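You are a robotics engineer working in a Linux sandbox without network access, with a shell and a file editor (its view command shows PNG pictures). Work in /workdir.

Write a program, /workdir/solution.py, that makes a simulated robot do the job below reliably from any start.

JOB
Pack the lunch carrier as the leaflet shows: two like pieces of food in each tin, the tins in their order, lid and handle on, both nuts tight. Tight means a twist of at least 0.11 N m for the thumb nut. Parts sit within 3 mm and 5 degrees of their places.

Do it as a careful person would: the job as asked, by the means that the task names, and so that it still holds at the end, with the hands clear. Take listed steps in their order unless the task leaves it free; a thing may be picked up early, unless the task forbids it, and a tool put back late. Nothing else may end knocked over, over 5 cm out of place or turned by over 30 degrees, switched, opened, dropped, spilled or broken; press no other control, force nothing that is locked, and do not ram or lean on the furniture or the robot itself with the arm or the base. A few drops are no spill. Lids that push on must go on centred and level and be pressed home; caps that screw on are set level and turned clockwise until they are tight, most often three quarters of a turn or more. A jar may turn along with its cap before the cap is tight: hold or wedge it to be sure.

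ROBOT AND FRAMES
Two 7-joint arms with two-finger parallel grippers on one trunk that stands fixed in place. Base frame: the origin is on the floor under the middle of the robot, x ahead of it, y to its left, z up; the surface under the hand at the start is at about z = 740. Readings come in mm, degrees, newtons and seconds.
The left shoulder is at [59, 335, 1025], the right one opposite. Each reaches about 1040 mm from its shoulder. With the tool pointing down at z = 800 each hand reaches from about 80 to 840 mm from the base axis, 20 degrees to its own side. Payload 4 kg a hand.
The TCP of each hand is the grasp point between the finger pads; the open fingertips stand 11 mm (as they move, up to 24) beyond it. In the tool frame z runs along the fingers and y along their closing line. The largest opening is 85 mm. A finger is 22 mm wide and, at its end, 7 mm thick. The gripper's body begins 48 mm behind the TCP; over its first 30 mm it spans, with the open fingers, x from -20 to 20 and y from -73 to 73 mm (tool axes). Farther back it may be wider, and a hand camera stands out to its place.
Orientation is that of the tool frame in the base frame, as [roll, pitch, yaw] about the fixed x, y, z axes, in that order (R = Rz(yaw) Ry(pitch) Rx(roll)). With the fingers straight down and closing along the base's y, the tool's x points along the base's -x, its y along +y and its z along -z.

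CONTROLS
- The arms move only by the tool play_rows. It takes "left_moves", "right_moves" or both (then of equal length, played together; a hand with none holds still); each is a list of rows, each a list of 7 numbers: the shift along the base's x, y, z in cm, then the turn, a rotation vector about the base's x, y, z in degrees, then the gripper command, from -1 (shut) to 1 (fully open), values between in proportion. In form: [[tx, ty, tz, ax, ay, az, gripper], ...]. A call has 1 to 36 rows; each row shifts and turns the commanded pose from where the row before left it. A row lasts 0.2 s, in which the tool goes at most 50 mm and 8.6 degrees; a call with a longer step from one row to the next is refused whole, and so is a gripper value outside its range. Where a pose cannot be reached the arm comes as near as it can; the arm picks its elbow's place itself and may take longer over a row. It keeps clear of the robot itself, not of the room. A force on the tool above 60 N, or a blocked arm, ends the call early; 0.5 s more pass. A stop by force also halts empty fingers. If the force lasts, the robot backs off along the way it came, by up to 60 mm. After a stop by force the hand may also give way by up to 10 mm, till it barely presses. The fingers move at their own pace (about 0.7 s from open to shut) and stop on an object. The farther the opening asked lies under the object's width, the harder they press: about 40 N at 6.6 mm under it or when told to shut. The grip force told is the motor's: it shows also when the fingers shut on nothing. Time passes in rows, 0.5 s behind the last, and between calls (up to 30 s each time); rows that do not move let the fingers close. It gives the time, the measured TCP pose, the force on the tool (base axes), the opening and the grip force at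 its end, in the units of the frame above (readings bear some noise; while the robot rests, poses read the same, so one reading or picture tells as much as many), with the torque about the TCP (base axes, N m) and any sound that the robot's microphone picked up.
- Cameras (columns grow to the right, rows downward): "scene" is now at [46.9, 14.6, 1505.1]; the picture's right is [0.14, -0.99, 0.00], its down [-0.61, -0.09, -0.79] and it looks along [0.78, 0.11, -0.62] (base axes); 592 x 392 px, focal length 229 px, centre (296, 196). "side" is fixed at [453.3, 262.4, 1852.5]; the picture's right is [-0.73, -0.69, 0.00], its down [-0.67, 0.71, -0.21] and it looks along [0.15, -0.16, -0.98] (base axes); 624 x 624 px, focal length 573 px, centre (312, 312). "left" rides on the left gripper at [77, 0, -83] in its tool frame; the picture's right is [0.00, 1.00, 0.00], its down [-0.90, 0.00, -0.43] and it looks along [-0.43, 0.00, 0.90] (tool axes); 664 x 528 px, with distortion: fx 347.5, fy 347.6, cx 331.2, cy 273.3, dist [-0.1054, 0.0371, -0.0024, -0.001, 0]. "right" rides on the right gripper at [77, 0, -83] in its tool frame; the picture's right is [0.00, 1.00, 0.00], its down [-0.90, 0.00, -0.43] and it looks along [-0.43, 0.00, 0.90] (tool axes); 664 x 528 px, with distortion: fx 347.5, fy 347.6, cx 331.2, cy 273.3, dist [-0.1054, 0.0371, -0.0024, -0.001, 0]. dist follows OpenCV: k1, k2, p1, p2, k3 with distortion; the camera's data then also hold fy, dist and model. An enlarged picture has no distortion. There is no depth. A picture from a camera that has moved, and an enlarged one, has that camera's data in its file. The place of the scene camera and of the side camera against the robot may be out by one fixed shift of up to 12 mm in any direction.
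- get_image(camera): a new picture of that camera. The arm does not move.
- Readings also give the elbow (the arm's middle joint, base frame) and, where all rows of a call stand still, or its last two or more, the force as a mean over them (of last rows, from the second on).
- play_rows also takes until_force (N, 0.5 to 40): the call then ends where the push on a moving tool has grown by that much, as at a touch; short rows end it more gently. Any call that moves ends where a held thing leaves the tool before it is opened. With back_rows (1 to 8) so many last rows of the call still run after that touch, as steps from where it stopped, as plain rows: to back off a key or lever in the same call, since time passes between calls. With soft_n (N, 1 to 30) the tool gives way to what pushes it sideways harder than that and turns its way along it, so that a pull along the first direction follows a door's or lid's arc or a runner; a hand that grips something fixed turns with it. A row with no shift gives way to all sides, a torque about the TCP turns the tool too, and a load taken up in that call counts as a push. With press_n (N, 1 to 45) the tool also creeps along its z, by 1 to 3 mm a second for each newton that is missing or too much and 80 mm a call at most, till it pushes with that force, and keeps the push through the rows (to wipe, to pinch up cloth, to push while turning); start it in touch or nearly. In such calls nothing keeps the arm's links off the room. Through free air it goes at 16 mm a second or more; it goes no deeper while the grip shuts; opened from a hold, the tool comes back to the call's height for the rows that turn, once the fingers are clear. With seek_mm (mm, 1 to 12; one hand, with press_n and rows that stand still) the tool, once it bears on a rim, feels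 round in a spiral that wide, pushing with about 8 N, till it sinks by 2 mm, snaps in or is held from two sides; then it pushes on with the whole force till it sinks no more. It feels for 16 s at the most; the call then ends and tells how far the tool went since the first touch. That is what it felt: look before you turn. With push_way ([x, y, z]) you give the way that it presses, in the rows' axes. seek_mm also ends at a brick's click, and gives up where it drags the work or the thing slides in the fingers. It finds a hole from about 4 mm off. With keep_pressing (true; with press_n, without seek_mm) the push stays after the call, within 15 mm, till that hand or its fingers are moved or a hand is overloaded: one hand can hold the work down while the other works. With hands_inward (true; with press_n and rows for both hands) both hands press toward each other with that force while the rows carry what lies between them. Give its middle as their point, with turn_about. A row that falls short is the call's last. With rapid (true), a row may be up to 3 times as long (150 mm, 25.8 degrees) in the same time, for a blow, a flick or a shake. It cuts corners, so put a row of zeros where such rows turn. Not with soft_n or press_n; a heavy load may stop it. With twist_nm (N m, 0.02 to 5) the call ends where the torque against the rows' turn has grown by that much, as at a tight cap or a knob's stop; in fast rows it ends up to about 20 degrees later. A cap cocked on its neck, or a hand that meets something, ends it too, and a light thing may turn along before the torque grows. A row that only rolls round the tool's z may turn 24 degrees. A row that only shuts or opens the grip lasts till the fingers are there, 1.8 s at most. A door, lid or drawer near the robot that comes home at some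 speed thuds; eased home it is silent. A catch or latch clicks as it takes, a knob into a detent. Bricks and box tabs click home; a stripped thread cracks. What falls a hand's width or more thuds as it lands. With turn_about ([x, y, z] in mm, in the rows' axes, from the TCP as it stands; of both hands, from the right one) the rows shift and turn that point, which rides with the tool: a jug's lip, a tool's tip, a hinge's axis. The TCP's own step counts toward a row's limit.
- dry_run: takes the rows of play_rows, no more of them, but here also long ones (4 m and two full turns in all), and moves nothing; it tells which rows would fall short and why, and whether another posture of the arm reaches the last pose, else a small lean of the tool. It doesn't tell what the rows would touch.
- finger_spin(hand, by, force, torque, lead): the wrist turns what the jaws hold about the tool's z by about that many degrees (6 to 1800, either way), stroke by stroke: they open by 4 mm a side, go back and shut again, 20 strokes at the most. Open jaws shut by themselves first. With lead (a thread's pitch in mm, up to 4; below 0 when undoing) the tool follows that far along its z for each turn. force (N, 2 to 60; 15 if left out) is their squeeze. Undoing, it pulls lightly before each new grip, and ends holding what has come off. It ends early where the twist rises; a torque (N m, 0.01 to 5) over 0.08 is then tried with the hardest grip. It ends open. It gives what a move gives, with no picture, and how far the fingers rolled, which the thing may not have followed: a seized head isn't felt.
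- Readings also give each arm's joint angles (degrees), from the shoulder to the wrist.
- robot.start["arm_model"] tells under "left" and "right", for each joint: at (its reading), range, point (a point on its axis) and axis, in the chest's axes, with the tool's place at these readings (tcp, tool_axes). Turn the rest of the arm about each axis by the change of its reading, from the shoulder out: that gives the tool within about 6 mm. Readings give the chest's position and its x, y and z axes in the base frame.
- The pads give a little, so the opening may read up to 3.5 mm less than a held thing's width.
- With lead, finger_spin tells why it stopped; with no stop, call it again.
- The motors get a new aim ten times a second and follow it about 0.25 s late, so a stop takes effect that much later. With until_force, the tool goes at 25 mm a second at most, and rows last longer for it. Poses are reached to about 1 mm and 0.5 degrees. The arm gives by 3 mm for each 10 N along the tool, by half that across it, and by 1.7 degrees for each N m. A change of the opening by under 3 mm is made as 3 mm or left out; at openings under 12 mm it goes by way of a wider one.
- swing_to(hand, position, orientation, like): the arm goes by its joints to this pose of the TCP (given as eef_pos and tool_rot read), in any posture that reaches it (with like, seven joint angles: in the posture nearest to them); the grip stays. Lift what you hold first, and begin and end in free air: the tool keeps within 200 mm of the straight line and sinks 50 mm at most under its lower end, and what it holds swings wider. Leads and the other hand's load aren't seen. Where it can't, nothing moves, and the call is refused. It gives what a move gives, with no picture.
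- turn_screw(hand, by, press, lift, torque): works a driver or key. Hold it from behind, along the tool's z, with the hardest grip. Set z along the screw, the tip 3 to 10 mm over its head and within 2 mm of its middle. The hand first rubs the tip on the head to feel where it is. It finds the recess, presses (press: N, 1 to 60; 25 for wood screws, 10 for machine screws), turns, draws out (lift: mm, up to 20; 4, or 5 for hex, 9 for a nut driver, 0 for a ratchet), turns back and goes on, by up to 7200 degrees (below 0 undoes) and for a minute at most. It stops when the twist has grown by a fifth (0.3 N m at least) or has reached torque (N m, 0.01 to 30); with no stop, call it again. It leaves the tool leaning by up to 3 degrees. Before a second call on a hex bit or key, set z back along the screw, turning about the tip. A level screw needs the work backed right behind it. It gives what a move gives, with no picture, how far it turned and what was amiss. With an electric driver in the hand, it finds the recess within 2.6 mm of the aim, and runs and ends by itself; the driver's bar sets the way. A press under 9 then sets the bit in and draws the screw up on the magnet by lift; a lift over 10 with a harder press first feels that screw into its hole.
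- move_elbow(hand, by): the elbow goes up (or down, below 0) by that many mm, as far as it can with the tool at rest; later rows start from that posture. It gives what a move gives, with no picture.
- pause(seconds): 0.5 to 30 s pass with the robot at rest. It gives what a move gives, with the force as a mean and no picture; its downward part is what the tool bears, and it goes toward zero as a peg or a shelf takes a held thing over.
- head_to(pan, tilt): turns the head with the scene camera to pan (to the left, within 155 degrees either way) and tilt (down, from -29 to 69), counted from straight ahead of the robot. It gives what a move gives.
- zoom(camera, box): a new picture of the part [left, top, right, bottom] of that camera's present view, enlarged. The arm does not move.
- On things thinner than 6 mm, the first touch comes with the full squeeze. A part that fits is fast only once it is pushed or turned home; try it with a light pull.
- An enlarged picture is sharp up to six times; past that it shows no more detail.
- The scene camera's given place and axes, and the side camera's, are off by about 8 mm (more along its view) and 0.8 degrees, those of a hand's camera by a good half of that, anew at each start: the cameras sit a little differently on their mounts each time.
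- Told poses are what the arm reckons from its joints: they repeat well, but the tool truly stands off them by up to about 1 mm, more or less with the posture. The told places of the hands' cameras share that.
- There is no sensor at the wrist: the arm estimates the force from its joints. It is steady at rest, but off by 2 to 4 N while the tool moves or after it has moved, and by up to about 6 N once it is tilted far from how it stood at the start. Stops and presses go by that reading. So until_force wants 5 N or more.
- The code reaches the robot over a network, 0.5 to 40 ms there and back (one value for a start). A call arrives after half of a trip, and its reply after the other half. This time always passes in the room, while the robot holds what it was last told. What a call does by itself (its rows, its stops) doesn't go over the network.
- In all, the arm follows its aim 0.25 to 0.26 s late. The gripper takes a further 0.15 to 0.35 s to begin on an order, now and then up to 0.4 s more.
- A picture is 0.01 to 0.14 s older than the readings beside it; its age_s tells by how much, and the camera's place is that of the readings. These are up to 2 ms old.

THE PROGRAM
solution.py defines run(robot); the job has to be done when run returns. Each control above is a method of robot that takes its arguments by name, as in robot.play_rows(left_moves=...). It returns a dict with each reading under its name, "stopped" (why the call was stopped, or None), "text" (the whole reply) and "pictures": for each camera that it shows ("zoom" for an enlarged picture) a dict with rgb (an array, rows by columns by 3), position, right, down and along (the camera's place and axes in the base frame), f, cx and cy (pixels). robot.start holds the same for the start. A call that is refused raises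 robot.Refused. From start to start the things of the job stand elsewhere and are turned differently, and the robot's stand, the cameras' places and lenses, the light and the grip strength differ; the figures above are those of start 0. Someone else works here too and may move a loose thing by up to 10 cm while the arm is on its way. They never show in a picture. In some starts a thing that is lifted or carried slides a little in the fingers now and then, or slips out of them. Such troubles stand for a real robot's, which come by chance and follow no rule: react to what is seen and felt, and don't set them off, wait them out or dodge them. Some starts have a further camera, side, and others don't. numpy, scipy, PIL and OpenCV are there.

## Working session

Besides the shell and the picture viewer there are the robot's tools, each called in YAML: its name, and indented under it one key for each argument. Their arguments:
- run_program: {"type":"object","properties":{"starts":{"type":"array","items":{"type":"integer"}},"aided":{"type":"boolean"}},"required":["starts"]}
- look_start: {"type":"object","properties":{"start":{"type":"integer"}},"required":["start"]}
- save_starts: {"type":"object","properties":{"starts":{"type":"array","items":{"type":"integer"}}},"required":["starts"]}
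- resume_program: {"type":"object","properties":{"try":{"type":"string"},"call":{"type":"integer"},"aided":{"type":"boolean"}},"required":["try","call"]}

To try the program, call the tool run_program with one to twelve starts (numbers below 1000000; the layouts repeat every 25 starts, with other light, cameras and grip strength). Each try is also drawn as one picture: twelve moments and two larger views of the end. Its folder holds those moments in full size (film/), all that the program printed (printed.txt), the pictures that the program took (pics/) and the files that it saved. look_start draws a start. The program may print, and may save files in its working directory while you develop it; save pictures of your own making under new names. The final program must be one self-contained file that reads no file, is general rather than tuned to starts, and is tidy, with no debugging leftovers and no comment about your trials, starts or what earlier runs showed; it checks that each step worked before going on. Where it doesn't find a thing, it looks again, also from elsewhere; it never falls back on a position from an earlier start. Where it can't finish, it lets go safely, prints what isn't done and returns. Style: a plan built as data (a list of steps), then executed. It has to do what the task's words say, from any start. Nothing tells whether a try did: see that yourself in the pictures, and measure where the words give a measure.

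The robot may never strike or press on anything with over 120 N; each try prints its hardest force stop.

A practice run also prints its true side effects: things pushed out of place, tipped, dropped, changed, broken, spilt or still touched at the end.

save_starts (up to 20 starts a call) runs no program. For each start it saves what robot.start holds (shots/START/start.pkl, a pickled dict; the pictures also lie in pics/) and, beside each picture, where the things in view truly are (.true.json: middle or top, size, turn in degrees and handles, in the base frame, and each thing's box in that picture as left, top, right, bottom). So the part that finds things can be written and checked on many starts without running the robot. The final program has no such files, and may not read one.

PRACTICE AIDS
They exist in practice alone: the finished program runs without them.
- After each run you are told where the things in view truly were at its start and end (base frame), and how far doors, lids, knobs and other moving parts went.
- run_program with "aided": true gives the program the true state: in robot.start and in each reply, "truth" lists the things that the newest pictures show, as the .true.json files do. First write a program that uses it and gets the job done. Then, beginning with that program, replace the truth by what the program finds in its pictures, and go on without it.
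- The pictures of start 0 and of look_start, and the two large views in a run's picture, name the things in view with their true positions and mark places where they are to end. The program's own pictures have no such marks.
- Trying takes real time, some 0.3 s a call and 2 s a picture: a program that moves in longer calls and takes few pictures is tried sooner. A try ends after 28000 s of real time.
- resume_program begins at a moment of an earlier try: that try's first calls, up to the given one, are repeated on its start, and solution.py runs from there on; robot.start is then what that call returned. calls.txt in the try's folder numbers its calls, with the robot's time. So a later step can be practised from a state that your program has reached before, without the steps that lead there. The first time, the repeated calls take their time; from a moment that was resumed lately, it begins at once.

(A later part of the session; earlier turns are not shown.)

```bash
cd /workdir && cat src/p0* src/p1* src/p2*
```

```text
"""Packs the three-tier lunch carrier as its leaflet shows.

The hand cameras are calibrated against the robot's own fingers and every part is found by
fitting a model of its edges to their pictures. The job is a list of steps (`PLAN`); each step
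looks before it acts, checks its result and is tried again if that is not right.
Lengths are in mm, angles in degrees and forces in N. A pose is a 4 x 4 matrix.
"""
from contextlib import suppress
from dataclasses import dataclass
from itertools import product
from typing import Callable

import cv2
import numpy as np
from numpy.linalg import inv, norm
from scipy.spatial import Delaunay, cKDTree
from scipy.spatial.transform import Rotation


class Trouble(Exception):
    """A step did not go as it should."""


# ---------------------------------------------------------------------------------- poses

def pose(position=(0, 0, 0), turn=(0, 0, 0)):
    """The pose, or array of poses, with this position and rotation vector."""
    position, turn = np.broadcast_arrays(np.asarray(position, float), np.asarray(turn, float))
    rotations = Rotation.from_rotvec(np.radians(turn).reshape(-1, 3)).as_matrix()
    result = np.zeros(position.shape[:-1] + (4, 4))
    result[..., :3, :3] = rotations.reshape(position.shape[:-1] + (3, 3))
    result[..., :3, 3] = position
    result[..., 3, 3] = 1
    return result


def spin(angles):
    """Turns about z."""
    return pose(turn=np.multiply.outer(angles, [0, 0, 1]))


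def grid(x=0, y=0, z=0, roll=0, pitch=0, yaw=0):
    """One pose for each combination of these shifts and turns."""
    steps = np.stack(np.meshgrid(x, y, z, roll, pitch, yaw), -1).reshape(-1, 6)
    return pose(steps[:, :3], steps[:, 3:])


def place_of(frame):
    return frame[..., :3, 3]


def turn_of(frame):
    return Rotation.from_matrix(frame[..., :3, :3]).as_rotvec(degrees=True)


def bearing(vector):
    return np.degrees(np.arctan2(vector[..., 1], vector[..., 0]))


def yaw_of(frame):
    return bearing(frame[..., :3, 0])


def slant_of(frame):
    """The angle between a frame's z and straight up."""
    return np.degrees(np.arccos(np.clip(frame[..., 2, 2], -1, 1)))


def tilt_of(frame):
    """The angle between a frame's z and straight up or down, whichever is nearer."""
    return 90 - np.abs(90 - slant_of(frame))


def wrap(angle, period=360):
    return (angle + period / 2) % period - period / 2


def apart(one, other):
    """The distance between two poses in the ground plan."""
    return norm((place_of(one) - place_of(other))[..., :2], axis=-1)


def carried(frame, points):
    """Points given in a frame, or in each of many frames, as seen from outside it."""
    return points @ frame[..., :3, :3].swapaxes(-1, -2) + frame[..., None, :3, 3]


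def raised(frame, height):
    return pose((0, 0, height)) @ frame


def turned(frame, turn, about=None):
    """The pose after a turn in base axes about a point, by default its own origin."""
    about = place_of(frame) if about is None else about
    return pose(about, turn) @ pose(-about) @ frame


def levelled(frame, height=None):
    """The pose set upright, and at this height if one is given."""
    x, y, z = place_of(frame)
    return pose((x, y, z if height is None else height), (0, 0, yaw_of(frame)))


def pointing(position, yaw, tilt=0):
    """A tool pose: fingers down, then tilted about their closing line toward the camera."""
    return pose(position) @ spin(yaw) @ pose(turn=(0, 180 + tilt, 0))


# ---------------------------------------------------------------------------------- shapes
# A shape lists the edges that show from `eye`, in the part's own frame (origin under its
# middle, x through the rods). A row is: point, tangent, outward normal and shade, which is
# 1 where it is brighter outward, -1 where it is darker and 0 where it may be either.

TABLE = 740
ROD_X, ROD_TOP = 75, 146.5
FRAME_TOP = 7
TIN_RADIUS, TIN_HEIGHT, TIN_FLOOR = 60.1, 40, 4
EAR_UNDERSIDE, EAR_TOP = 28, 32
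LID_SPIGOT, LID_FACE = 6, 10
HANDLE_FOOT, BAR_HEIGHT = 4, 52
NUT_RADIUS, NUT_HEIGHT, NUT_COLLAR = 12.4, 16, 4
PLATTER_FLOOR, PLATTER_RIM = 4, 12
SIDES = (1, -1)


def arc(centre, radius, count, shade=0, middle=0, sweep=360):
    angles = np.radians(middle + sweep * ((np.arange(count) + 0.5) / count - 0.5))
    outward = np.c_[np.cos(angles), np.sin(angles), np.zeros(count)]
    return np.c_[centre + radius * outward, np.cross((0, 0, 1), outward), outward,
                 np.full(count, shade)]


def segment(start, end, outward, count, shade=0):
    along = np.subtract(end, start)
    points = start + np.outer((np.arange(count) + 0.5) / count, along)
    return np.c_[points, np.tile([*along / norm(along), *outward, shade], (count, 1))]


def flanks(eye, start, end, radii, count, shade=0):
    """The two sides of a round bar."""
    axis = np.subtract(end, start) / norm(np.subtract(end, start))
    across = np.cross(axis, eye - start)
    across /= norm(across)
    return np.vstack([segment(start + side * radii[0] * across, end + side * radii[1] * across,
                              side * across, count, shade) for side in SIDES])


def contour(eye, profile, count):
    """The outline of a convex turned body with this (radius, height) profile."""
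    radii, heights = np.transpose(profile)
    sight = eye - (0, 0, heights.mean())
    across = np.cross(sight, (0.01, 0.02, 1))
    up = np.cross(across, sight)
    ring = arc((0, 0, 0), 1, count)
    outward = np.outer(ring[:, 0], across / norm(across)) + np.outer(ring[:, 1], up / norm(up))
    flat = norm(outward[:, :2], axis=1, keepdims=True)
    widest = np.argmax(flat * radii + outward[:, 2:] * heights, axis=1)
    points = np.c_[outward[:, :2] / flat * radii[widest, None], heights[widest]]
    return np.c_[points, np.cross(sight / norm(sight), outward), outward, np.zeros(count)]


def near_side(edges, eye):
    return edges[np.sum(edges[:, 6:9] * (eye - edges[:, :3]), axis=1) > 0]


def far_side(edges, eye):
    return edges[np.sum(edges[:, 6:9] * (eye - edges[:, :3]), axis=1) <= 0]


def unhidden(edges, eye, solids):
    """The edges that no upright cylinder (x, y, radius, bottom, top) hides from above."""
    for x, y, radius, bottom, top in solids:
        points, sight = edges[:, :3], eye - edges[:, :3]
        nearest = np.sum(((x, y) - points[:, :2]) * sight[:, :2], axis=1)
        nearest /= np.sum(sight[:, :2] ** 2, axis=1) + 1e-9
        low, high = ((level - points[:, 2]) / sight[:, 2] for level in (bottom, top))
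        share = np.clip(nearest, np.maximum(low, 0), high)[:, None]
        miss = norm(points[:, :2] + share * sight[:, :2] - (x, y), axis=1)
        edges = edges[(miss > radius + 1) | (high <= 0)]
    return edges


def posed(shape, frame):
    """The shape of a part that has this pose."""
    def edges_from(eye):
        edges, turn = shape(place_of(inv(frame) @ pose(eye))), frame[:3, :3].T
        return np.c_[carried(frame, edges[:, :3]), edges[:, 3:6] @ turn, edges[:, 6:9] @ turn,
                     edges[:, 9]]

    return edges_from


def pads_shape(_eye):
    """The grey strips of the open and the shut pads and the open ones' faces, in the tool frame."""
    edges = []
    for side, (face, tip) in product(SIDES, ((42.45, 10.4), (-1.5, 23.5))):
        inner, outer, root, half = face + 2.2, face + 7.3, tip - 36.3, 10.4
        near, far = side * (inner + 0.8), side * (outer - 0.8)
        edges += [
            segment((half, side * inner, root + 1), (half, side * inner, tip - 6),
                    (0, -side, 0), 20, -1),
            segment((half, side * outer, root + 1), (half, side * outer, tip - 14),
                    (0, side, 0), 16, -1),
            segment((half, near, root), (half, far, root), (0, 0, -1), 8, -1),
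            segment((half, near, tip - 1.95), (half, far, tip - 1.95), (0, 0, 1), 8)]
        if face > 0:
            edges += [
                segment((-half, side * face, root + 2), (-half, side * face, tip - 6),
                        (-1, 0, 0), 20, 1),
                segment((-6, side * face, tip), (6, side * face, tip), (0, 0, 1), 10, 1)]
    return np.vstack(edges)


def ears_shape(eye):
    ears = [arc((side * ROD_X, 0, EAR_TOP), *ring) for side in SIDES
            for ring in ((9.55, 18, 0, 90 - 90 * side, 220), (4.1, 12))]
    return unhidden(np.vstack(ears), eye, [(0, 0, TIN_RADIUS, 0, TIN_HEIGHT)])


def tin_shape(eye):
    top, under_rim = (0, 0, TIN_HEIGHT), (0, 0, TIN_HEIGHT - 2)
    return np.vstack([
        far_side(arc(top, TIN_RADIUS, 80, 1), eye),
        near_side(arc(top, 57.1, 80, -1), eye), far_side(arc(under_rim, 57.1, 80, -1), eye),
        *[segment((-48, 1.5 * side, 33), (48, 1.5 * side, 33), (0, side, 0), 16, -1)
          for side in SIDES],
        ears_shape(eye)])


def rod_shape(eye, side, bottom):
    """A rod from this height up."""
    x = side * ROD_X
    count = int(np.clip((ROD_TOP - bottom) / 3, 8, 20))
    return np.vstack([flanks(eye, (x, 0, bottom), (x, 0, ROD_TOP - 1.5), (2.9, 2.9), count),
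                      far_side(arc((x, 0, ROD_TOP), 2.1, 10), eye)])


def frame_shape(eye):
    disc = arc((0, 0, FRAME_TOP - 0.7), 62.5, 90)
    edges = [disc[np.abs(disc[:, 1]) > 12]]
    for side in SIDES:
        edges += [segment((84 * side, -8, 5), (84 * side, 8, 5), (side, 0, 0), 6),
                  rod_shape(eye, side, 25)]
        edges += [segment((65 * side, 10.6 * edge, 5), (82 * side, 10.6 * edge, 5),
                          (0, edge, 0), 6) for edge in SIDES]
    return np.vstack(edges)


def lid_shape(eye):
    rim = unhidden(arc((0, 0, LID_FACE - 0.8), 60, 90), eye, [(0, 0, 11, LID_FACE, 29)])
    return np.vstack([rim, far_side(arc((0, 0, 27.7), 11.1, 24, 1), eye)])


HANDLE_GRIP = [(x, 0, 11, 42 if abs(x) < 30 else HANDLE_FOOT, 62) for x in range(-30, 31, 10)]


def handle_shape(eye):
    feet, upper = [], []
    for side in SIDES:
        ring = (side * ROD_X, 0, HANDLE_FOOT)
        feet += [arc(ring, 12.55, 24, 0, 90 - 90 * side, 210), arc(ring, 4.05, 12)]
        upper += [flanks(eye, (0, 0, BAR_HEIGHT), (24 * side, 0, BAR_HEIGHT), (9.35, 7.95), 6)]
        for edge in SIDES:
            feet.append(segment((40 * side, 14.85 * edge, HANDLE_FOOT),
                                (65 * side, 14.85 * edge, HANDLE_FOOT), (0, edge, 0), 10))
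            x = side * (35.35 + 1.2 * edge)
            upper.append(segment((x, -10, 61.8), (x, 10, 61.8), (side * edge, 0, 0), 7))
            if side * eye[0] > 50:
                upper.append(segment((36.5 * side, 10.7 * edge, 12),
                                     (36.5 * side, 10.7 * edge, 58), (0, edge, 0), 8))
    return np.vstack([unhidden(np.vstack(feet), eye, HANDLE_GRIP), *upper])


def handle_side_shape(eye):
    near = np.sign(eye[1])
    edges = [flanks(eye, (0, 0, BAR_HEIGHT), (24 * side, 0, BAR_HEIGHT), (9.35, 7.95), 8)
             for side in SIDES]
    for side, edge in product(SIDES, SIDES):
        x, z = side * (35.35 + 1.2 * edge), HANDLE_FOOT * (edge > 0)
        edges += [segment((x, 10.7 * near, 6), (x, 10.7 * near, 60), (side * edge, 0, 0), 14)]
        edges += [segment((start * side, y * near, z), (end * side, y * near, z), (0, 0, edge), 6)
                  for start, end, y in ((38, 65, 14.85), (70, 82, 12))]
    return np.vstack(edges)


def nut_shape(_eye):
    top = (0, 0, NUT_HEIGHT)
    return np.vstack([arc(top, NUT_RADIUS, 48), arc(top, 3.25, 16, 1)])


def nut_base_shape(_eye):
    return np.vstack([arc((0, 0, NUT_COLLAR), NUT_RADIUS, 48), arc((0, 0, 0), 3.25, 16, 1)])


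def nut_side_shape(eye):
    top, base = (bearing(eye) + 180 * is_far for is_far in (eye[2] > NUT_HEIGHT, eye[2] < 0))
    return np.vstack([arc((0, 0, NUT_HEIGHT), NUT_RADIUS, 16, 0, top, 120),
                      arc((0, 0, 0), 7.5, 9, 0, base, 110),
                      flanks(eye, (0, 0, 5), (0, 0, 15), (NUT_RADIUS, NUT_RADIUS), 8)])


def food_shape(profile):
    return lambda eye: contour(eye, profile, 60)
```

```bash
cd /workdir && cat src/p4* src/p5*
```

```text
# ---------------------------------------------------------------------------------- arms

SHOULDERS = {"left": np.array([60, 330, 1025]), "right": np.array([60, -330, 1025])}
WRIST_TO_TCP = 309.5
ARM_TUCK, ARM_REACH = 300, 720  # how near to the shoulder the wrist may come, and how far it goes
TWIST_SPAN = 143
EASY_POSTURE = [0, 25, 0, 85, 0, 70, 0]
FULL_OPENING = 85
STILL = np.zeros(6)
TRAVEL_HEIGHT = TABLE + 260
NOMINAL_MOUNT = pose((77, 0, -82)) @ pose(turn=(0, -25.5, 0)) @ spin(90)


def fingertip(gap):
    """How far the fingers reach beyond the TCP at this opening."""
    return 24.3 - 13.3 * (gap / FULL_OPENING) ** 2.3


def gripper_boxes(gap):
    """The hand as boxes (low corner, high corner) in the tool frame; the fingers come first."""
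    face, tip = gap / 2, fingertip(gap)
    finger = np.array([[(-11, face, tip - 38), (11, face + 7.5, tip)],
                       [(-8, face + 7, tip - 32), (8, face + 14, tip - 7)],
                       [(-13, face, tip - 60), (13, face + 21, tip - 32)],
                       [(-19.5, face + 8, -55), (19.5, face + 32.5, tip - 42)]])
    body = [[(-20, -max(face + 31, 58), -80), (20, max(face + 31, 58), -48)],
            [(-42, -42, -330), (42, 42, -78)],
            [(55, -22, -110), (100, 22, -66)],
            [(-62, -45, -170), (80, 45, -98)]]
    return np.vstack([finger, np.sort(finger * (1, -1, 1), axis=1), body])


def box_corners(box):
    return np.stack(np.meshgrid(*box.T), -1).reshape(-1, 3)


def clearance(tools, gap, obstacles):
    """For each tool pose, the least distance from the hand to the balls (x, y, z, radius)."""
    points = carried(inv(tools), obstacles[:, :3])
    least = np.full(len(tools), np.inf)
    for low, high in gripper_boxes(gap):
        outside = np.maximum(np.maximum(low - points, points - high), 0)
        least = np.minimum(least, np.min(norm(outside, axis=-1) - obstacles[:, 3], axis=-1))
    return least


def lean_and_yaw(tool):
    """A tool's orientation as a yaw about the vertical, followed by a lean away from it."""
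    axis = np.cross((0, 0, -1), tool[..., :3, 2])
    lean = axis / (norm(axis, axis=-1, keepdims=True) + 1e-12) * tilt_of(tool)[..., None]
    return lean, bearing(-(pose(turn=-lean) @ tool)[..., :3, 0])


class Link:
    """The robot and its newest readings."""

    def __init__(self, robot):
        self.robot, self.readings = robot, robot.start

    def call(self, control, **arguments):
        try:
            reply = getattr(self.robot, control)(**arguments)
        except self.robot.Refused as refusal:
            raise Trouble(f"{control} was refused: {refusal}") from refusal
        if "left_eef_pos" in reply:
            self.readings = reply
        return reply


class Arm:
    """One arm with its gripper and camera."""

    def __init__(self, link, side):
        self.link, self.side = link, side
        self.shoulder = SHOULDERS[side]
        self.mount = NOMINAL_MOUNT
        self.opening = FULL_OPENING
        self.is_parked = False
        self.load = None    # the thing that it holds
        self.grip = None    # the tool's pose in that thing's frame, as last measured
        self.anchor = None  # the same, as it was taken or after it last slid
        self.sureness = 0   # how well the newest picture bore that pose out

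    def reading(self, name):
        return self.link.readings[f"{self.side}_{name}"]

    @property
    def tool(self):
        turn = Rotation.from_euler("xyz", self.reading("tool_rot"), degrees=True)
        return pose(self.reading("eef_pos"), turn.as_rotvec(degrees=True))

    @property
    def gap(self):
        return self.reading("finger_gap")

    def is_at(self, tool):
        miss = inv(self.tool) @ tool
        return norm(place_of(miss)) < 5 and norm(turn_of(miss)) < 3

    def to_wrist(self, tools):
        return place_of(tools) - WRIST_TO_TCP * tools[..., :3, 2] - self.shoulder

    def overreach(self, tools):
        distance = norm(self.to_wrist(tools), axis=-1)
        return np.maximum(distance - ARM_REACH, ARM_TUCK - distance)

    def twist(self, tools):
        """The hand's yaw against the arm's own direction; the last joint bounds it."""
        return (lean_and_yaw(tools)[1] - bearing(self.to_wrist(tools))) % 360

    def within_reach(self, tools):
        """The poses, moved level toward the shoulder or away from it as far as they have to be."""
        wrist = self.to_wrist(tools)
        near, far = (np.sqrt(np.maximum(reach ** 2 - wrist[..., 2] ** 2, 0))
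                     / norm(wrist[..., :2], axis=-1) for reach in (ARM_TUCK, ARM_REACH))
        return pose((np.clip(1, near, far) - 1)[..., None] * wrist * (1, 1, 0)) @ tools

    def play(self, rows, **options):
        """Plays rows of (shift, turn) and tells why they were cut short, if they were."""
        grip = 2 * self.opening / FULL_OPENING - 1
        rows = [[*(float(mm) / 10 for mm in row[:3]), *map(float, row[3:]), grip] for row in rows]
        for first in range(0, len(rows), 36):
            reply = self.link.call("play_rows", **{f"{self.side}_moves": rows[first:first + 36]},
                                   **options)
            if reply["stopped"]:
                return reply["stopped"]
        return None

    def rows(self, targets, step, turn):
        """Rows along straight lines, turning the way round that the last joint allows."""
        rows = []
        for start, end in zip((self.tool, *targets), targets):
            (lean, yaw), (end_lean, end_yaw) = lean_and_yaw(start), lean_and_yaw(end)
            swing = end_yaw - yaw
            swing += 360 * round((self.twist(end) - self.twist(start) - swing) / 360)
            shift = place_of(end) - place_of(start)
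            count = int(max(norm(shift) / step, np.hypot(swing, norm(end_lean - lean)) / turn)) + 1
            share = np.linspace(0, 1, count + 1)
            path = pose(turn=lean + np.outer(share, end_lean - lean)) @ spin(yaw + swing * share)
            rows += [[*shift / count, *change] for change in turn_of(path[1:] @ inv(path[:-1]))]
        return rows

    def move(self, *targets, step=45, turn=7.5):
        """Goes through free air from pose to pose."""
        for poses in (targets, targets[-1:]):
            stopped = self.play([*self.rows(poses, step, turn), STILL])
            if stopped:
                raise Trouble(f"the {self.side} arm {stopped}")
            if self.is_at(targets[-1]):
                return
        raise Trouble(f"the {self.side} arm fell short")

    def ladder(self, tool, height):
        """Poses from this one up to a height, as straight as the arm's reach allows."""
        top = max(height - tool[2, 3], 0)
        rises = [rise for rise in (45, 120) if rise < top - 20] + [top]
        return [self.within_reach(raised(tool, rise)) for rise in rises]

    def rise(self):
        if self.tool[2, 3] < TRAVEL_HEIGHT - 5:
            self.move(*self.ladder(self.tool, TRAVEL_HEIGHT))

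    def travel(self, target, height=TRAVEL_HEIGHT):
        """Goes up, across at this height and down to a pose."""
        up, down = self.ladder(self.tool, height), self.ladder(target, height)[::-1]
        self.move(*up, up[-1], down[0], *down, target)

    def feel(self, *targets, force, step=4):
        """Goes slowly from pose to pose and tells whether it met something on the way."""
        return bool(self.play(self.rows(targets, step, 2), until_force=force))

    def set_jaws(self, opening):
        self.opening = opening
        self.play([STILL, STILL])

    def squeeze(self, opening):
        """Shuts the fingers to this opening and lets them settle; returns their mean force."""
        self.set_jaws(opening)
        forces = []
        for _ in range(3):
            self.play([STILL])
            forces.append(self.reading("finger_force"))
        return np.mean(forces)

    def swing(self, target):
        """Goes to a pose by the joints, into the arm's easiest posture."""
        angles = Rotation.from_matrix(target[:3, :3]).as_euler("xyz", degrees=True)
        self.link.call("swing_to", hand=self.side, position=place_of(target).tolist(),
                       orientation=angles.tolist(), like=EASY_POSTURE)

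    def snap(self):
        """A picture with its tool pose; the picture's axes tell that more finely."""
        picture = self.link.call("get_image", camera=self.side)["pictures"][self.side]
        axes = np.transpose([picture["right"], picture["down"], picture["along"]])
        turn = Rotation.from_matrix(axes @ NOMINAL_MOUNT[:3, :3].T).as_rotvec(degrees=True)
        return picture, pose(self.reading("eef_pos"), turn), self.gap

    def view(self, snapshot=None):
        picture, tool, gap = snapshot or self.snap()
        fingers = [carried(tool, box_corners(box)) for box in gripper_boxes(gap)[:-3]]
        return View(picture, tool @ self.mount, tool).cover(fingers)

    def calibrate(self, snapshots):
        """Finds how the camera sits on the hand from pictures of the open and shut fingers."""
        middle = [box_corners(np.array([(-25, -22, -45), (25, 22, 40)]))]
        outside = [middle[0] + (0, 46 * side, 0) for side in SIDES]
        views = [View(picture, NOMINAL_MOUNT, None).cover(middle if gap > 40 else outside)
                 for picture, _, gap in snapshots]
        frame = best_of(pads_shape, views, grid(*[np.arange(-9, 9.1, 1.5)] * 3), 1.2)
        frame, quality = fit(pads_shape, views, frame, (9, 9, 9, 1, 1, 1), (1.5, 1, 0.7, 0.5, 0.5))
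        if quality < 0.4:
            raise Trouble(f"the {self.side} camera does not show its fingers clearly")
        self.mount = inv(frame) @ NOMINAL_MOUNT


# ---------------------------------------------------------------------------------- parts

FIXED = 1e-3
SURE = 0.55
WORKSPACE = (400, 1000, -470, 800)


@dataclass(frozen=True)
class Jaws:
    """The openings with which a part is handled."""
    opening: float  # on the way in
    squeeze: float  # asked for to hold it
    width: float    # read while it is held
    release: float  # to let it go
    is_soft: bool = False  # it is held so lightly that the force does not tell of it


@dataclass(frozen=True)
class Fall:
    """How a sort of part may lie after a fall, and how it is taken then."""
    shapes: dict    # for each turn about its x axis at which it may rest
    profile: list   # its half width along y and the height of that, from the base up
    waist: float    # the height at which it is taken
    jaws: dict      # for each of its axes (0 for x, 2 for z) along which the fingers may close

    def depth(self, frames):
        """How far its lowest point is under its waist."""
        radii, heights = np.transpose(self.profile)
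        up = frames[..., 2, 2, None]
        return np.max(radii * np.sqrt(np.abs(1 - up * up)) + (self.waist - heights) * up, axis=-1)

    def rest(self, tilt):
        """Its pose when it rests at this tilt with its waist over the origin."""
        turn = pose(turn=(tilt, 0, 0))
        return raised(turn, self.depth(turn)) @ pose((0, 0, -self.waist))


@dataclass(frozen=True, eq=False)
class Kind:
    """How a sort of part looks and how it is taken."""
    name: str
    shape: Callable
    solids: list                  # upright cylinders: x, y, radius, bottom, top
    ring: tuple                   # a circle to find it by: radius, height, distance from the middle
    probe: np.ndarray = None      # points whose colour tells it from other things
    looks_right: Callable = None  # of that colour's red, green and blue
    is_round: bool = False
    grips: np.ndarray = None      # tool poses in the part's frame
    play: tuple = None            # how far it may lie off that grip, along and about its axes
    jaws: Jaws = None
    fall: Fall = None

    @property
    def symmetries(self):
        return spin(np.arange(0, 360, 15 if self.is_round else 180))

    @property
    def height(self):
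        return max(top for *_, top in self.solids)

    @property
    def radius(self):
        return max(np.hypot(x, y) + radius for x, y, radius, *_ in self.solids)

    @property
    def standing(self):
        """How far a pose of it on a floor may be out; a small thing does not show its height."""
        return 5, 5, 1 if self.height > 28 else FIXED, FIXED, FIXED, FIXED if self.is_round else 5

    def headings(self, tilt):
        """The yaws that have to be tried for it when it rests at this tilt."""
        if not self.is_round:
            return np.arange(0, 360, 5)
        return np.arange(0, 360 if tilt % 180 else 1, 15)

    def slips(self, tool, grip):
        """The poses in which it may lie if it has slid or swung between the pads."""
        x, _, z, _, pitch, _ = self.play
        along = np.arange(-4, 5) * x
        swings = grid(z=np.arange(-4, 8) * z, pitch=np.arange(-6, 7) * pitch)
        swings = (pose((0, 0, 12)) @ swings @ pose((0, 0, -12)))[:, None]
        if self is TIN:  # sliding along its round wall turns it
            return (tool @ swings @ inv(grip) @ spin(along)).reshape(-1, 4, 4)
        frames = (tool @ grid(along) @ swings @ inv(grip)).reshape(-1, 1, 4, 4)
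        if self is HANDLE:  # it rolls on its round bar
            bar = pose((0, 0, BAR_HEIGHT))
            frames = frames @ bar @ grid(roll=np.arange(-12, 13, 2)) @ inv(bar)
        return frames.reshape(-1, 4, 4)


def grips_at(point, depth, tilts, yaws=(0,), rolls=(0,), rise=0):
    """Tool poses with this point `depth` beyond the TCP; `rise` is mm for each degree of tilt."""
    return np.array([raised(pointing(point, yaw, tilt), rise * abs(tilt))
                     @ pose(turn=(roll, 0, 0)) @ pose((0, 0, -depth))
                     for yaw, tilt, roll in product(yaws, tilts, rolls)])


def spot(height, radius):
    return arc((0, 0, height), radius, 16)[:, :3]


def food(name, profile, tilts, jaws, greenness):
    """A kind of food; `greenness` is its range on a scale from brown over pale to leaf green."""
    def looks_right(red, green, blue):
        return greenness[0] < green / red - red / 900 < greenness[1] and blue < 0.97 * green

    shape = food_shape(profile)
    return Kind(name, shape, [(0, 0, 21.5, 0, 16), (0, 0, 14, 0, profile[-1][1])],
                (21, 9, 0), spot(16, 10), looks_right, is_round=True,
                grips=grips_at((0, 0, 3), 22, (0, 6, 12), rise=0.12),
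                play=(FIXED, FIXED, 1, FIXED, FIXED, FIXED), jaws=jaws,
                fall=Fall(dict.fromkeys(tilts, shape), profile, 9, {0: jaws}))


TIN_EARS = [(x * side, 0, 10, EAR_UNDERSIDE, EAR_TOP) for x in (65, 75) for side in SIDES]
HANDLE_FEET = [(x * side, 0, 15, 0, HANDLE_FOOT) for x in (45, 60, 73) for side in SIDES]
FRAME_RODS = [(ROD_X * side, 0, *size) for side in SIDES
              for size in ((14, 0, FRAME_TOP), (3, 0, ROD_TOP))]
HANDLE_JAWS, NUT_JAWS = Jaws(50, 0, 18.7, 45), Jaws(42, 20, 24, 33)

FRAME = Kind("frame", frame_shape, [(0, 0, 63, 0, FRAME_TOP), *FRAME_RODS], (62.5, 6, 0),
             spot(FRAME_TOP, 40), lambda red, green, blue: blue > 0.55 * red)
< truncated lines 338-352 >
..."nut", nut_shape, [(0, 0, 12.5, 0, NUT_HEIGHT)], (NUT_RADIUS, NUT_HEIGHT, 0),
           spot(NUT_HEIGHT, 8), lambda red, green, blue: red > 80 and blue < green,
           is_round=True, grips=grips_at((0, 0, 10), 16.5, (22, 28, 35), rise=0.12),
           play=(1.5, 0.4, 1, FIXED, 1, FIXED), jaws=NUT_JAWS,
           fall=Fall({0: nut_shape, 90: nut_side_shape, 180: nut_base_shape},
                     [(7.5, 0), (11.7, NUT_COLLAR), (11.7, NUT_HEIGHT)], 10,
                     {0: NUT_JAWS, 2: Jaws(36, 12, 15.5, 30)}))
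VINE_LEAF = food("vine leaf", [(12, 0), (19, 2), (21.1, 8), (21.1, 13), (19.8, 16.5), (12, 21)],
                 (0, 30, 90), Jaws(56, 39.7, 39.7, 50, is_soft=True), greenness=(0.79, 2))
KIBBEH = food("kibbeh", [(19.5, 0), (21.1, 6), (20.6, 12), (17, 19.5), (7, 26)],
              (0, 30, 75, 105, 145, 180), Jaws(56, 38, 40.8, 50), greenness=(0, 0.53))
BISCUIT = food("biscuit", [(20.2, 0), (20.9, 4.5), (20.2, 11), (16, 18), (6, 22)],
               (0, 30, 75, 105, 180), Jaws(56, 39.6, 42, 50), greenness=(0.53, 0.79))
FOODS = (VINE_LEAF, KIBBEH, BISCUIT)
TIN_COLOURS = ("red", "yellow", "green")  # by the share of green in their enamel


def looks_like(kind, views, frame):
    return kind.probe is None or kind.looks_right(*colour_at(views, frame, kind.probe))


def showing(views, middle, radius):
    """The views that show a fair part of this circle."""
    return [view for view in views if view.shows(view.project(middle + spot(0, radius))).mean() > 0.3]


def locate(kind, views, region, height, count):
    """The agreement and pose of each thing of this kind that stands at this height."""
    radius, level, offset = kind.ring
    sightings = []
    for middle in find_outlines(views, region, height + level, arc(0, radius, 720))[:count]:
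        near = showing(views, middle, radius)
        if not near or any(apart(pose(middle), other) < offset + 5 for _, other in sightings):
            continue
        guess = pose(middle - (0, 0, level))
        if not kind.is_round:
            turns = guess @ spin(np.arange(0, 360 if offset else 180, 2)) @ pose((-offset, 0, 0))
            merits = [agreement(kind.shape, near, some, 1.5)
                      for some in np.split(turns, len(turns) // 15)]
            guess = turns[np.argmax(np.concatenate(merits))]
        frame, quality = fit(kind.shape, near, guess, kind.standing)
        if quality > SURE and looks_like(kind, near, frame):
            sightings.append((quality, frame))
    return sightings


def try_rest(kind, views, tilt, foot):
    """The merit and pose of a fallen thing that is taken to rest at this tilt near this point."""
    fall, yaws = kind.fall, kind.headings(tilt)
    shape = posed(fall.shapes[tilt], fall.rest(tilt))
    frames = (pose(foot) @ spin(yaws))[:, None] @ grid(*[np.arange(-5, 6, 2.5)] * 2)
    merits = [agreement(shape, views, some, 1.2) for some in frames]
    frame, quality = fit(shape, views, frames.reshape(-1, 4, 4)[np.argmax(merits)],
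                         (4, 4, FIXED, FIXED, FIXED, 10 if len(yaws) > 1 else FIXED))
    if not kind.is_round:  # a long thing may lean on another
        frame, quality = fit(shape, views, frame, (4, 4, 4, 6, 6, 4), (4, *COARSE))
        return quality - 0.1, frame @ fall.rest(tilt)
    afloat, _ = fit(shape, views, frame, (4, 4, 4, FIXED, FIXED, FIXED), FINE)
    quality -= min(0.02 * (afloat[2, 3] - frame[2, 3]) ** 2, 0.15) + 0.04 * (tilt % 180 > 0)
    frame = frame @ fall.rest(tilt)
    return quality * kind.looks_right(*colour_at(views, frame, spot(fall.waist, 6))), frame


def ranked(sightings):
    """The poses of these (merit, pose) pairs, the best first."""
    return [frame for _, frame in sorted(sightings, key=lambda sighting: -sighting[0])]


def enamel_green(views, frame):
    """The share of green against red in a tin's outer wall."""
    colours = []
    for view in views:
        eye, wall = view.eye(frame), arc((0, 0, 22), 60, 60)
        sight = (eye - wall[:, :3]) / norm(eye - wall[:, :3], axis=1, keepdims=True)
        facing = np.sum(sight * wall[:, 6:9], axis=1) > 0.25
        if facing.any():
            colours += list(view.colours(carried(frame, wall[facing, :3])))
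    red, green, _ = np.median(colours, axis=0) + 1 if colours else (np.nan,) * 3
    return green / red


def platter_outline(views):
    """Points round the rim of the largest blue thing on the table, or None."""
    points = ground_plan(WORKSPACE, TABLE + PLATTER_RIM - 2, 3)
    votes = 0
    for view in views:
        pixels = view.project(points)
        red, _, blue = np.moveaxis(sample(view.rgb, pixels).astype(int), -1, 0)
        votes = votes + view.shows(pixels) * np.where(blue > 1.1 * red + 5, 1, -1)
    count, labels, sizes, _ = cv2.connectedComponentsWithStats(np.uint8(votes > 0))
    if count < 2:
        return None
    blue = points[labels == 1 + np.argmax(sizes[1:, cv2.CC_STAT_AREA])]
    corners = cv2.boxPoints(cv2.minAreaRect(np.float32(blue[:, :2])))
    rim = np.vstack([np.linspace(a, b, 30) for a, b in zip(corners, np.roll(corners, 1, 0))])
    return np.c_[rim, np.full(len(rim), TABLE + PLATTER_RIM)]


def is_within(outline, points):
    """Whether the points lie inside the outline's convex hull in the ground plan."""
    return Delaunay(outline[:, :2]).find_simplex(points[..., :2]) >= 0


@dataclass(eq=False)
class Thing:
    name: str
    kind: Kind
    frame: np.ndarray = None
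    is_lost: bool = False
    losses: int = 0    # how often it was missed from the hand
    placings: int = 0  # how often it has been let go on the carrier
    wound: float = 0   # how far a nut has been turned on its rod

    def balls(self):
        """Its upper outlines and thin rods as balls (x, y, z, radius)."""
        balls = []
        for x, y, radius, bottom, top in self.kind.solids:
            if radius < 4:
                balls += [(x, y, z, radius) for z in np.arange(top - 2, bottom, -7)]
            else:
                outline = arc((x, y, top), radius, int(0.6 * radius) + 4)
                balls += [(*point, 0) for point in outline[:, :3]]
        balls = np.array(balls)
        return np.c_[carried(self.frame, balls[:, :3]), balls[:, 3]]

    def hulls(self):
        return [carried(self.frame, np.vstack([spot(z, radius * 1.03) + (x, y, 0) for z in levels]))
                for x, y, radius, *levels in self.kind.solids]

    def covers(self, frame):
        """Whether it stands where this pose is."""
        x, y, z = place_of(inv(self.frame) @ frame)
        return -30 < z < 3 and any(np.hypot(x - cx, y - cy) < radius
                                   for cx, cy, radius, *_ in self.kind.solids)


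class Bench:
    """What is known of the things on the table and of what is packed."""

    def __init__(self):
        self.carrier = Thing("frame", FRAME)
        self.parts = [*[Thing(f"{colour} tin", TIN) for colour in TIN_COLOURS],
                      *[Thing(kind.name, kind) for kind in (LID, HANDLE, NUT, NUT, *FOODS, *FOODS)]]
        self.seats = {}  # for each packed part, its pose on the carrier
        self.platter = None
        self.extent = None  # points on all that stood on the table at first

    @property
    def loose(self):
        return [thing for thing in self.parts if thing not in self.seats]

    def packed(self, *kinds):
        return [thing for thing in self.seats if thing.kind in kinds]

    def others(self, but=()):
        return [thing for thing in (self.carrier, *self.parts)
                if thing not in but and thing.frame is not None and not thing.is_lost]

    def obstacles(self, but=()):
        return np.vstack([np.c_[self.platter, np.zeros(len(self.platter))],
                          *[thing.balls() for thing in self.others(but)]])

    def top(self):
        """The height of the carrier with all that is packed."""
        return max(thing.frame[2, 3] + thing.kind.height for thing in (self.carrier, *self.seats))

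    def floor_under(self, frame):
        """The height at which a loose thing rests here."""
        for top in self.packed(TIN, LID)[-1:]:
            if apart(frame, top.frame) < TIN_RADIUS - 5:
                return top.frame[2, 3] + (TIN_FLOOR if top.kind is TIN else LID_FACE)
        return TABLE + PLATTER_FLOOR * is_within(self.platter, place_of(frame))

    def floors(self):
        """The heights at which loose things may rest, from the highest down."""
        return sorted({TABLE, TABLE + PLATTER_FLOOR, self.floor_under(self.carrier.frame)})[::-1]

    def note(self, thing, frame):
        """Notes where a thing is; the carrier's ends keep their names and its contents follow."""
        if thing is self.carrier and thing.frame is not None:
            frame = frame @ spin(180 * (abs(wrap(yaw_of(frame) - yaw_of(thing.frame))) > 90))
            for part, seat in self.seats.items():
                part.frame = frame @ seat
        thing.frame, thing.is_lost = frame, False

    def search(self, things, views, region, count):
        """The poses of what looks like these like things and is not known as something else."""
        kind = self.carrier_kind() if things == [self.carrier] else things[0].kind
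        known = [thing for thing in self.others(things) if kind.name != "carrier"
                 or thing not in self.seats]
        floors = self.floors() if kind in (NUT, *FOODS) else [TABLE]
        return ranked((quality, frame) for floor in floors
                      for quality, frame in locate(kind, views, region, floor, count)
                      if (len(floors) == 1 or self.floor_under(frame) == floor)
                      and not any(thing.covers(frame) for thing in known))

    def rummage(self, thing, views, region):
        """The poses in which a thing may lie after a fall, the likeliest first."""
        kind, others, sightings = thing.kind, self.others([thing]), []
        for floor in self.floors():
            if floor == TABLE + PLATTER_FLOOR:
                for view, other in product(views, others):
                    view.cover(other.hulls())
            for tilt, shape in kind.fall.shapes.items():
                edges = posed(shape, kind.fall.rest(tilt))(np.array([0, 0, 400]))
                level = np.median(edges[:, 2])
                places = find_outlines(views, region, floor + level, edges, kind.headings(tilt), 3)
                feet = [foot for foot in places[:60] - (0, 0, level)
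                        if self.floor_under(pose(foot)) == floor
                        and showing(views, foot + (0, 0, level), kind.radius)
                        and not any(other.covers(pose(foot)) for other in others)]
                sightings += [try_rest(kind, showing(views, foot + (0, 0, level), kind.radius),
                                       tilt, foot) for foot in feet[:4]]
        return ranked((merit - 0.0004 * apart(frame, thing.frame), frame)
                      for merit, frame in sightings if merit > 0.42)

    def take_stock(self, views):
        """Finds all that stands loose in pictures of the whole table; tells what it misses."""
        self.platter = platter_outline(views)
        if self.platter is None:
            return ["platter"]
        missing = []
        standing = self.loose + [self.carrier] * (not self.seats)
        for kind, count in ((FRAME, 5), (TIN, 6), (LID, 6), (HANDLE, 30), (NUT, 14),
                            *[(food, 12) for food in FOODS]):
            things = [thing for thing in standing if thing.kind is kind]
            frames = self.search(things, views, WORKSPACE, count)[:len(things)] if things else []
            if kind is TIN:
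                greens = [enamel_green(views, frame) for frame in frames]
                frames = [frames[k] for k in np.argsort(greens) if np.isfinite(greens[k])]
            if len(frames) == len(things):
                for thing, frame in zip(things, frames):
                    self.note(thing, frame)
            elif kind is FRAME:
                return [kind.name]
            else:
                missing.append(kind.name)
        self.extent = self.obstacles()
        return missing

    def confirm(self, thing, views):
        """Measures a thing where it should be; tells whether it is there."""
        kind = self.carrier_kind() if thing is self.carrier else thing.kind
        frame, quality = settle(kind.shape, views, thing.frame, kind.standing)
        if quality > SURE:
            self.note(thing, frame)
            return True
        return False

    def follow(self, thing, views, span=140):
        """Finds a thing where it should be or where it has been moved; tells whether it could."""
        if not thing.is_lost and self.confirm(thing, views):
            return True
        x, y, _ = place_of(thing.frame)
        region = np.r_[np.clip((x - span, x + span), *WORKSPACE[:2]),
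                       np.clip((y - span, y + span), *WORKSPACE[2:])]
        frames = (self.rummage(thing, views, region) if thing.is_lost and thing.kind.fall
                  else self.search([thing], views, region, 12 + span // 30))
        if frames:
            self.note(thing, frames[0])
        return bool(frames)

    def carrier_kind(self):
        """How the carrier looks from above with what is packed so far."""
        layers = self.packed(TIN, LID)
        if not layers:
            return FRAME
        shown = layers[-1:] + self.packed(HANDLE)
        levels = [self.seats[thing][2, 3] for thing in shown]
        stack = [(0, 0, TIN_RADIUS, 0, levels[0] + shown[0].kind.ring[1])]
        tall = [(x, y, radius, self.seats[thing][2, 3] + bottom, self.seats[thing][2, 3] + top)
                for thing in self.packed(HANDLE) for x, y, radius, bottom, top in HANDLE_GRIP]
        nuts = [(*self.seats[nut][:2, 3], 12.5, stack[0][4], self.seats[nut][2, 3] + NUT_HEIGHT)
                for nut in self.packed(NUT)]

        def shape(eye):
            top, *handle = (posed(thing.kind.shape, self.seats[thing])(eye) for thing in shown)
            rods = self.rods_shape(eye)
            if shown[-1].kind is LID:
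                rods = np.vstack([rods, posed(ears_shape, self.seats[layers[-2]])(eye)])
            rods = unhidden(rods, eye, stack)
            under = np.vstack([unhidden(np.vstack([top, rods]), eye, tall), *handle])
            tops = [posed(nut_shape, self.seats[nut])(eye) for nut in self.packed(NUT)]
            return np.vstack([unhidden(under, eye, nuts), *[unhidden(t, eye, tall) for t in tops]])

        radius, level, _ = shown[0].kind.ring
        return Kind("carrier", shape, FRAME.solids, (radius, levels[0] + level, 0))

    def rods_shape(self, eye):
        """The rods above all that is threaded on them."""
        levels = [self.seats[thing][2, 3] + (EAR_TOP if thing.kind is TIN else HANDLE_FOOT)
                  for thing in self.packed(TIN, HANDLE)]
        return np.vstack([rod_shape(eye, side, max([60, *levels]) + 2) for side in SIDES])
```

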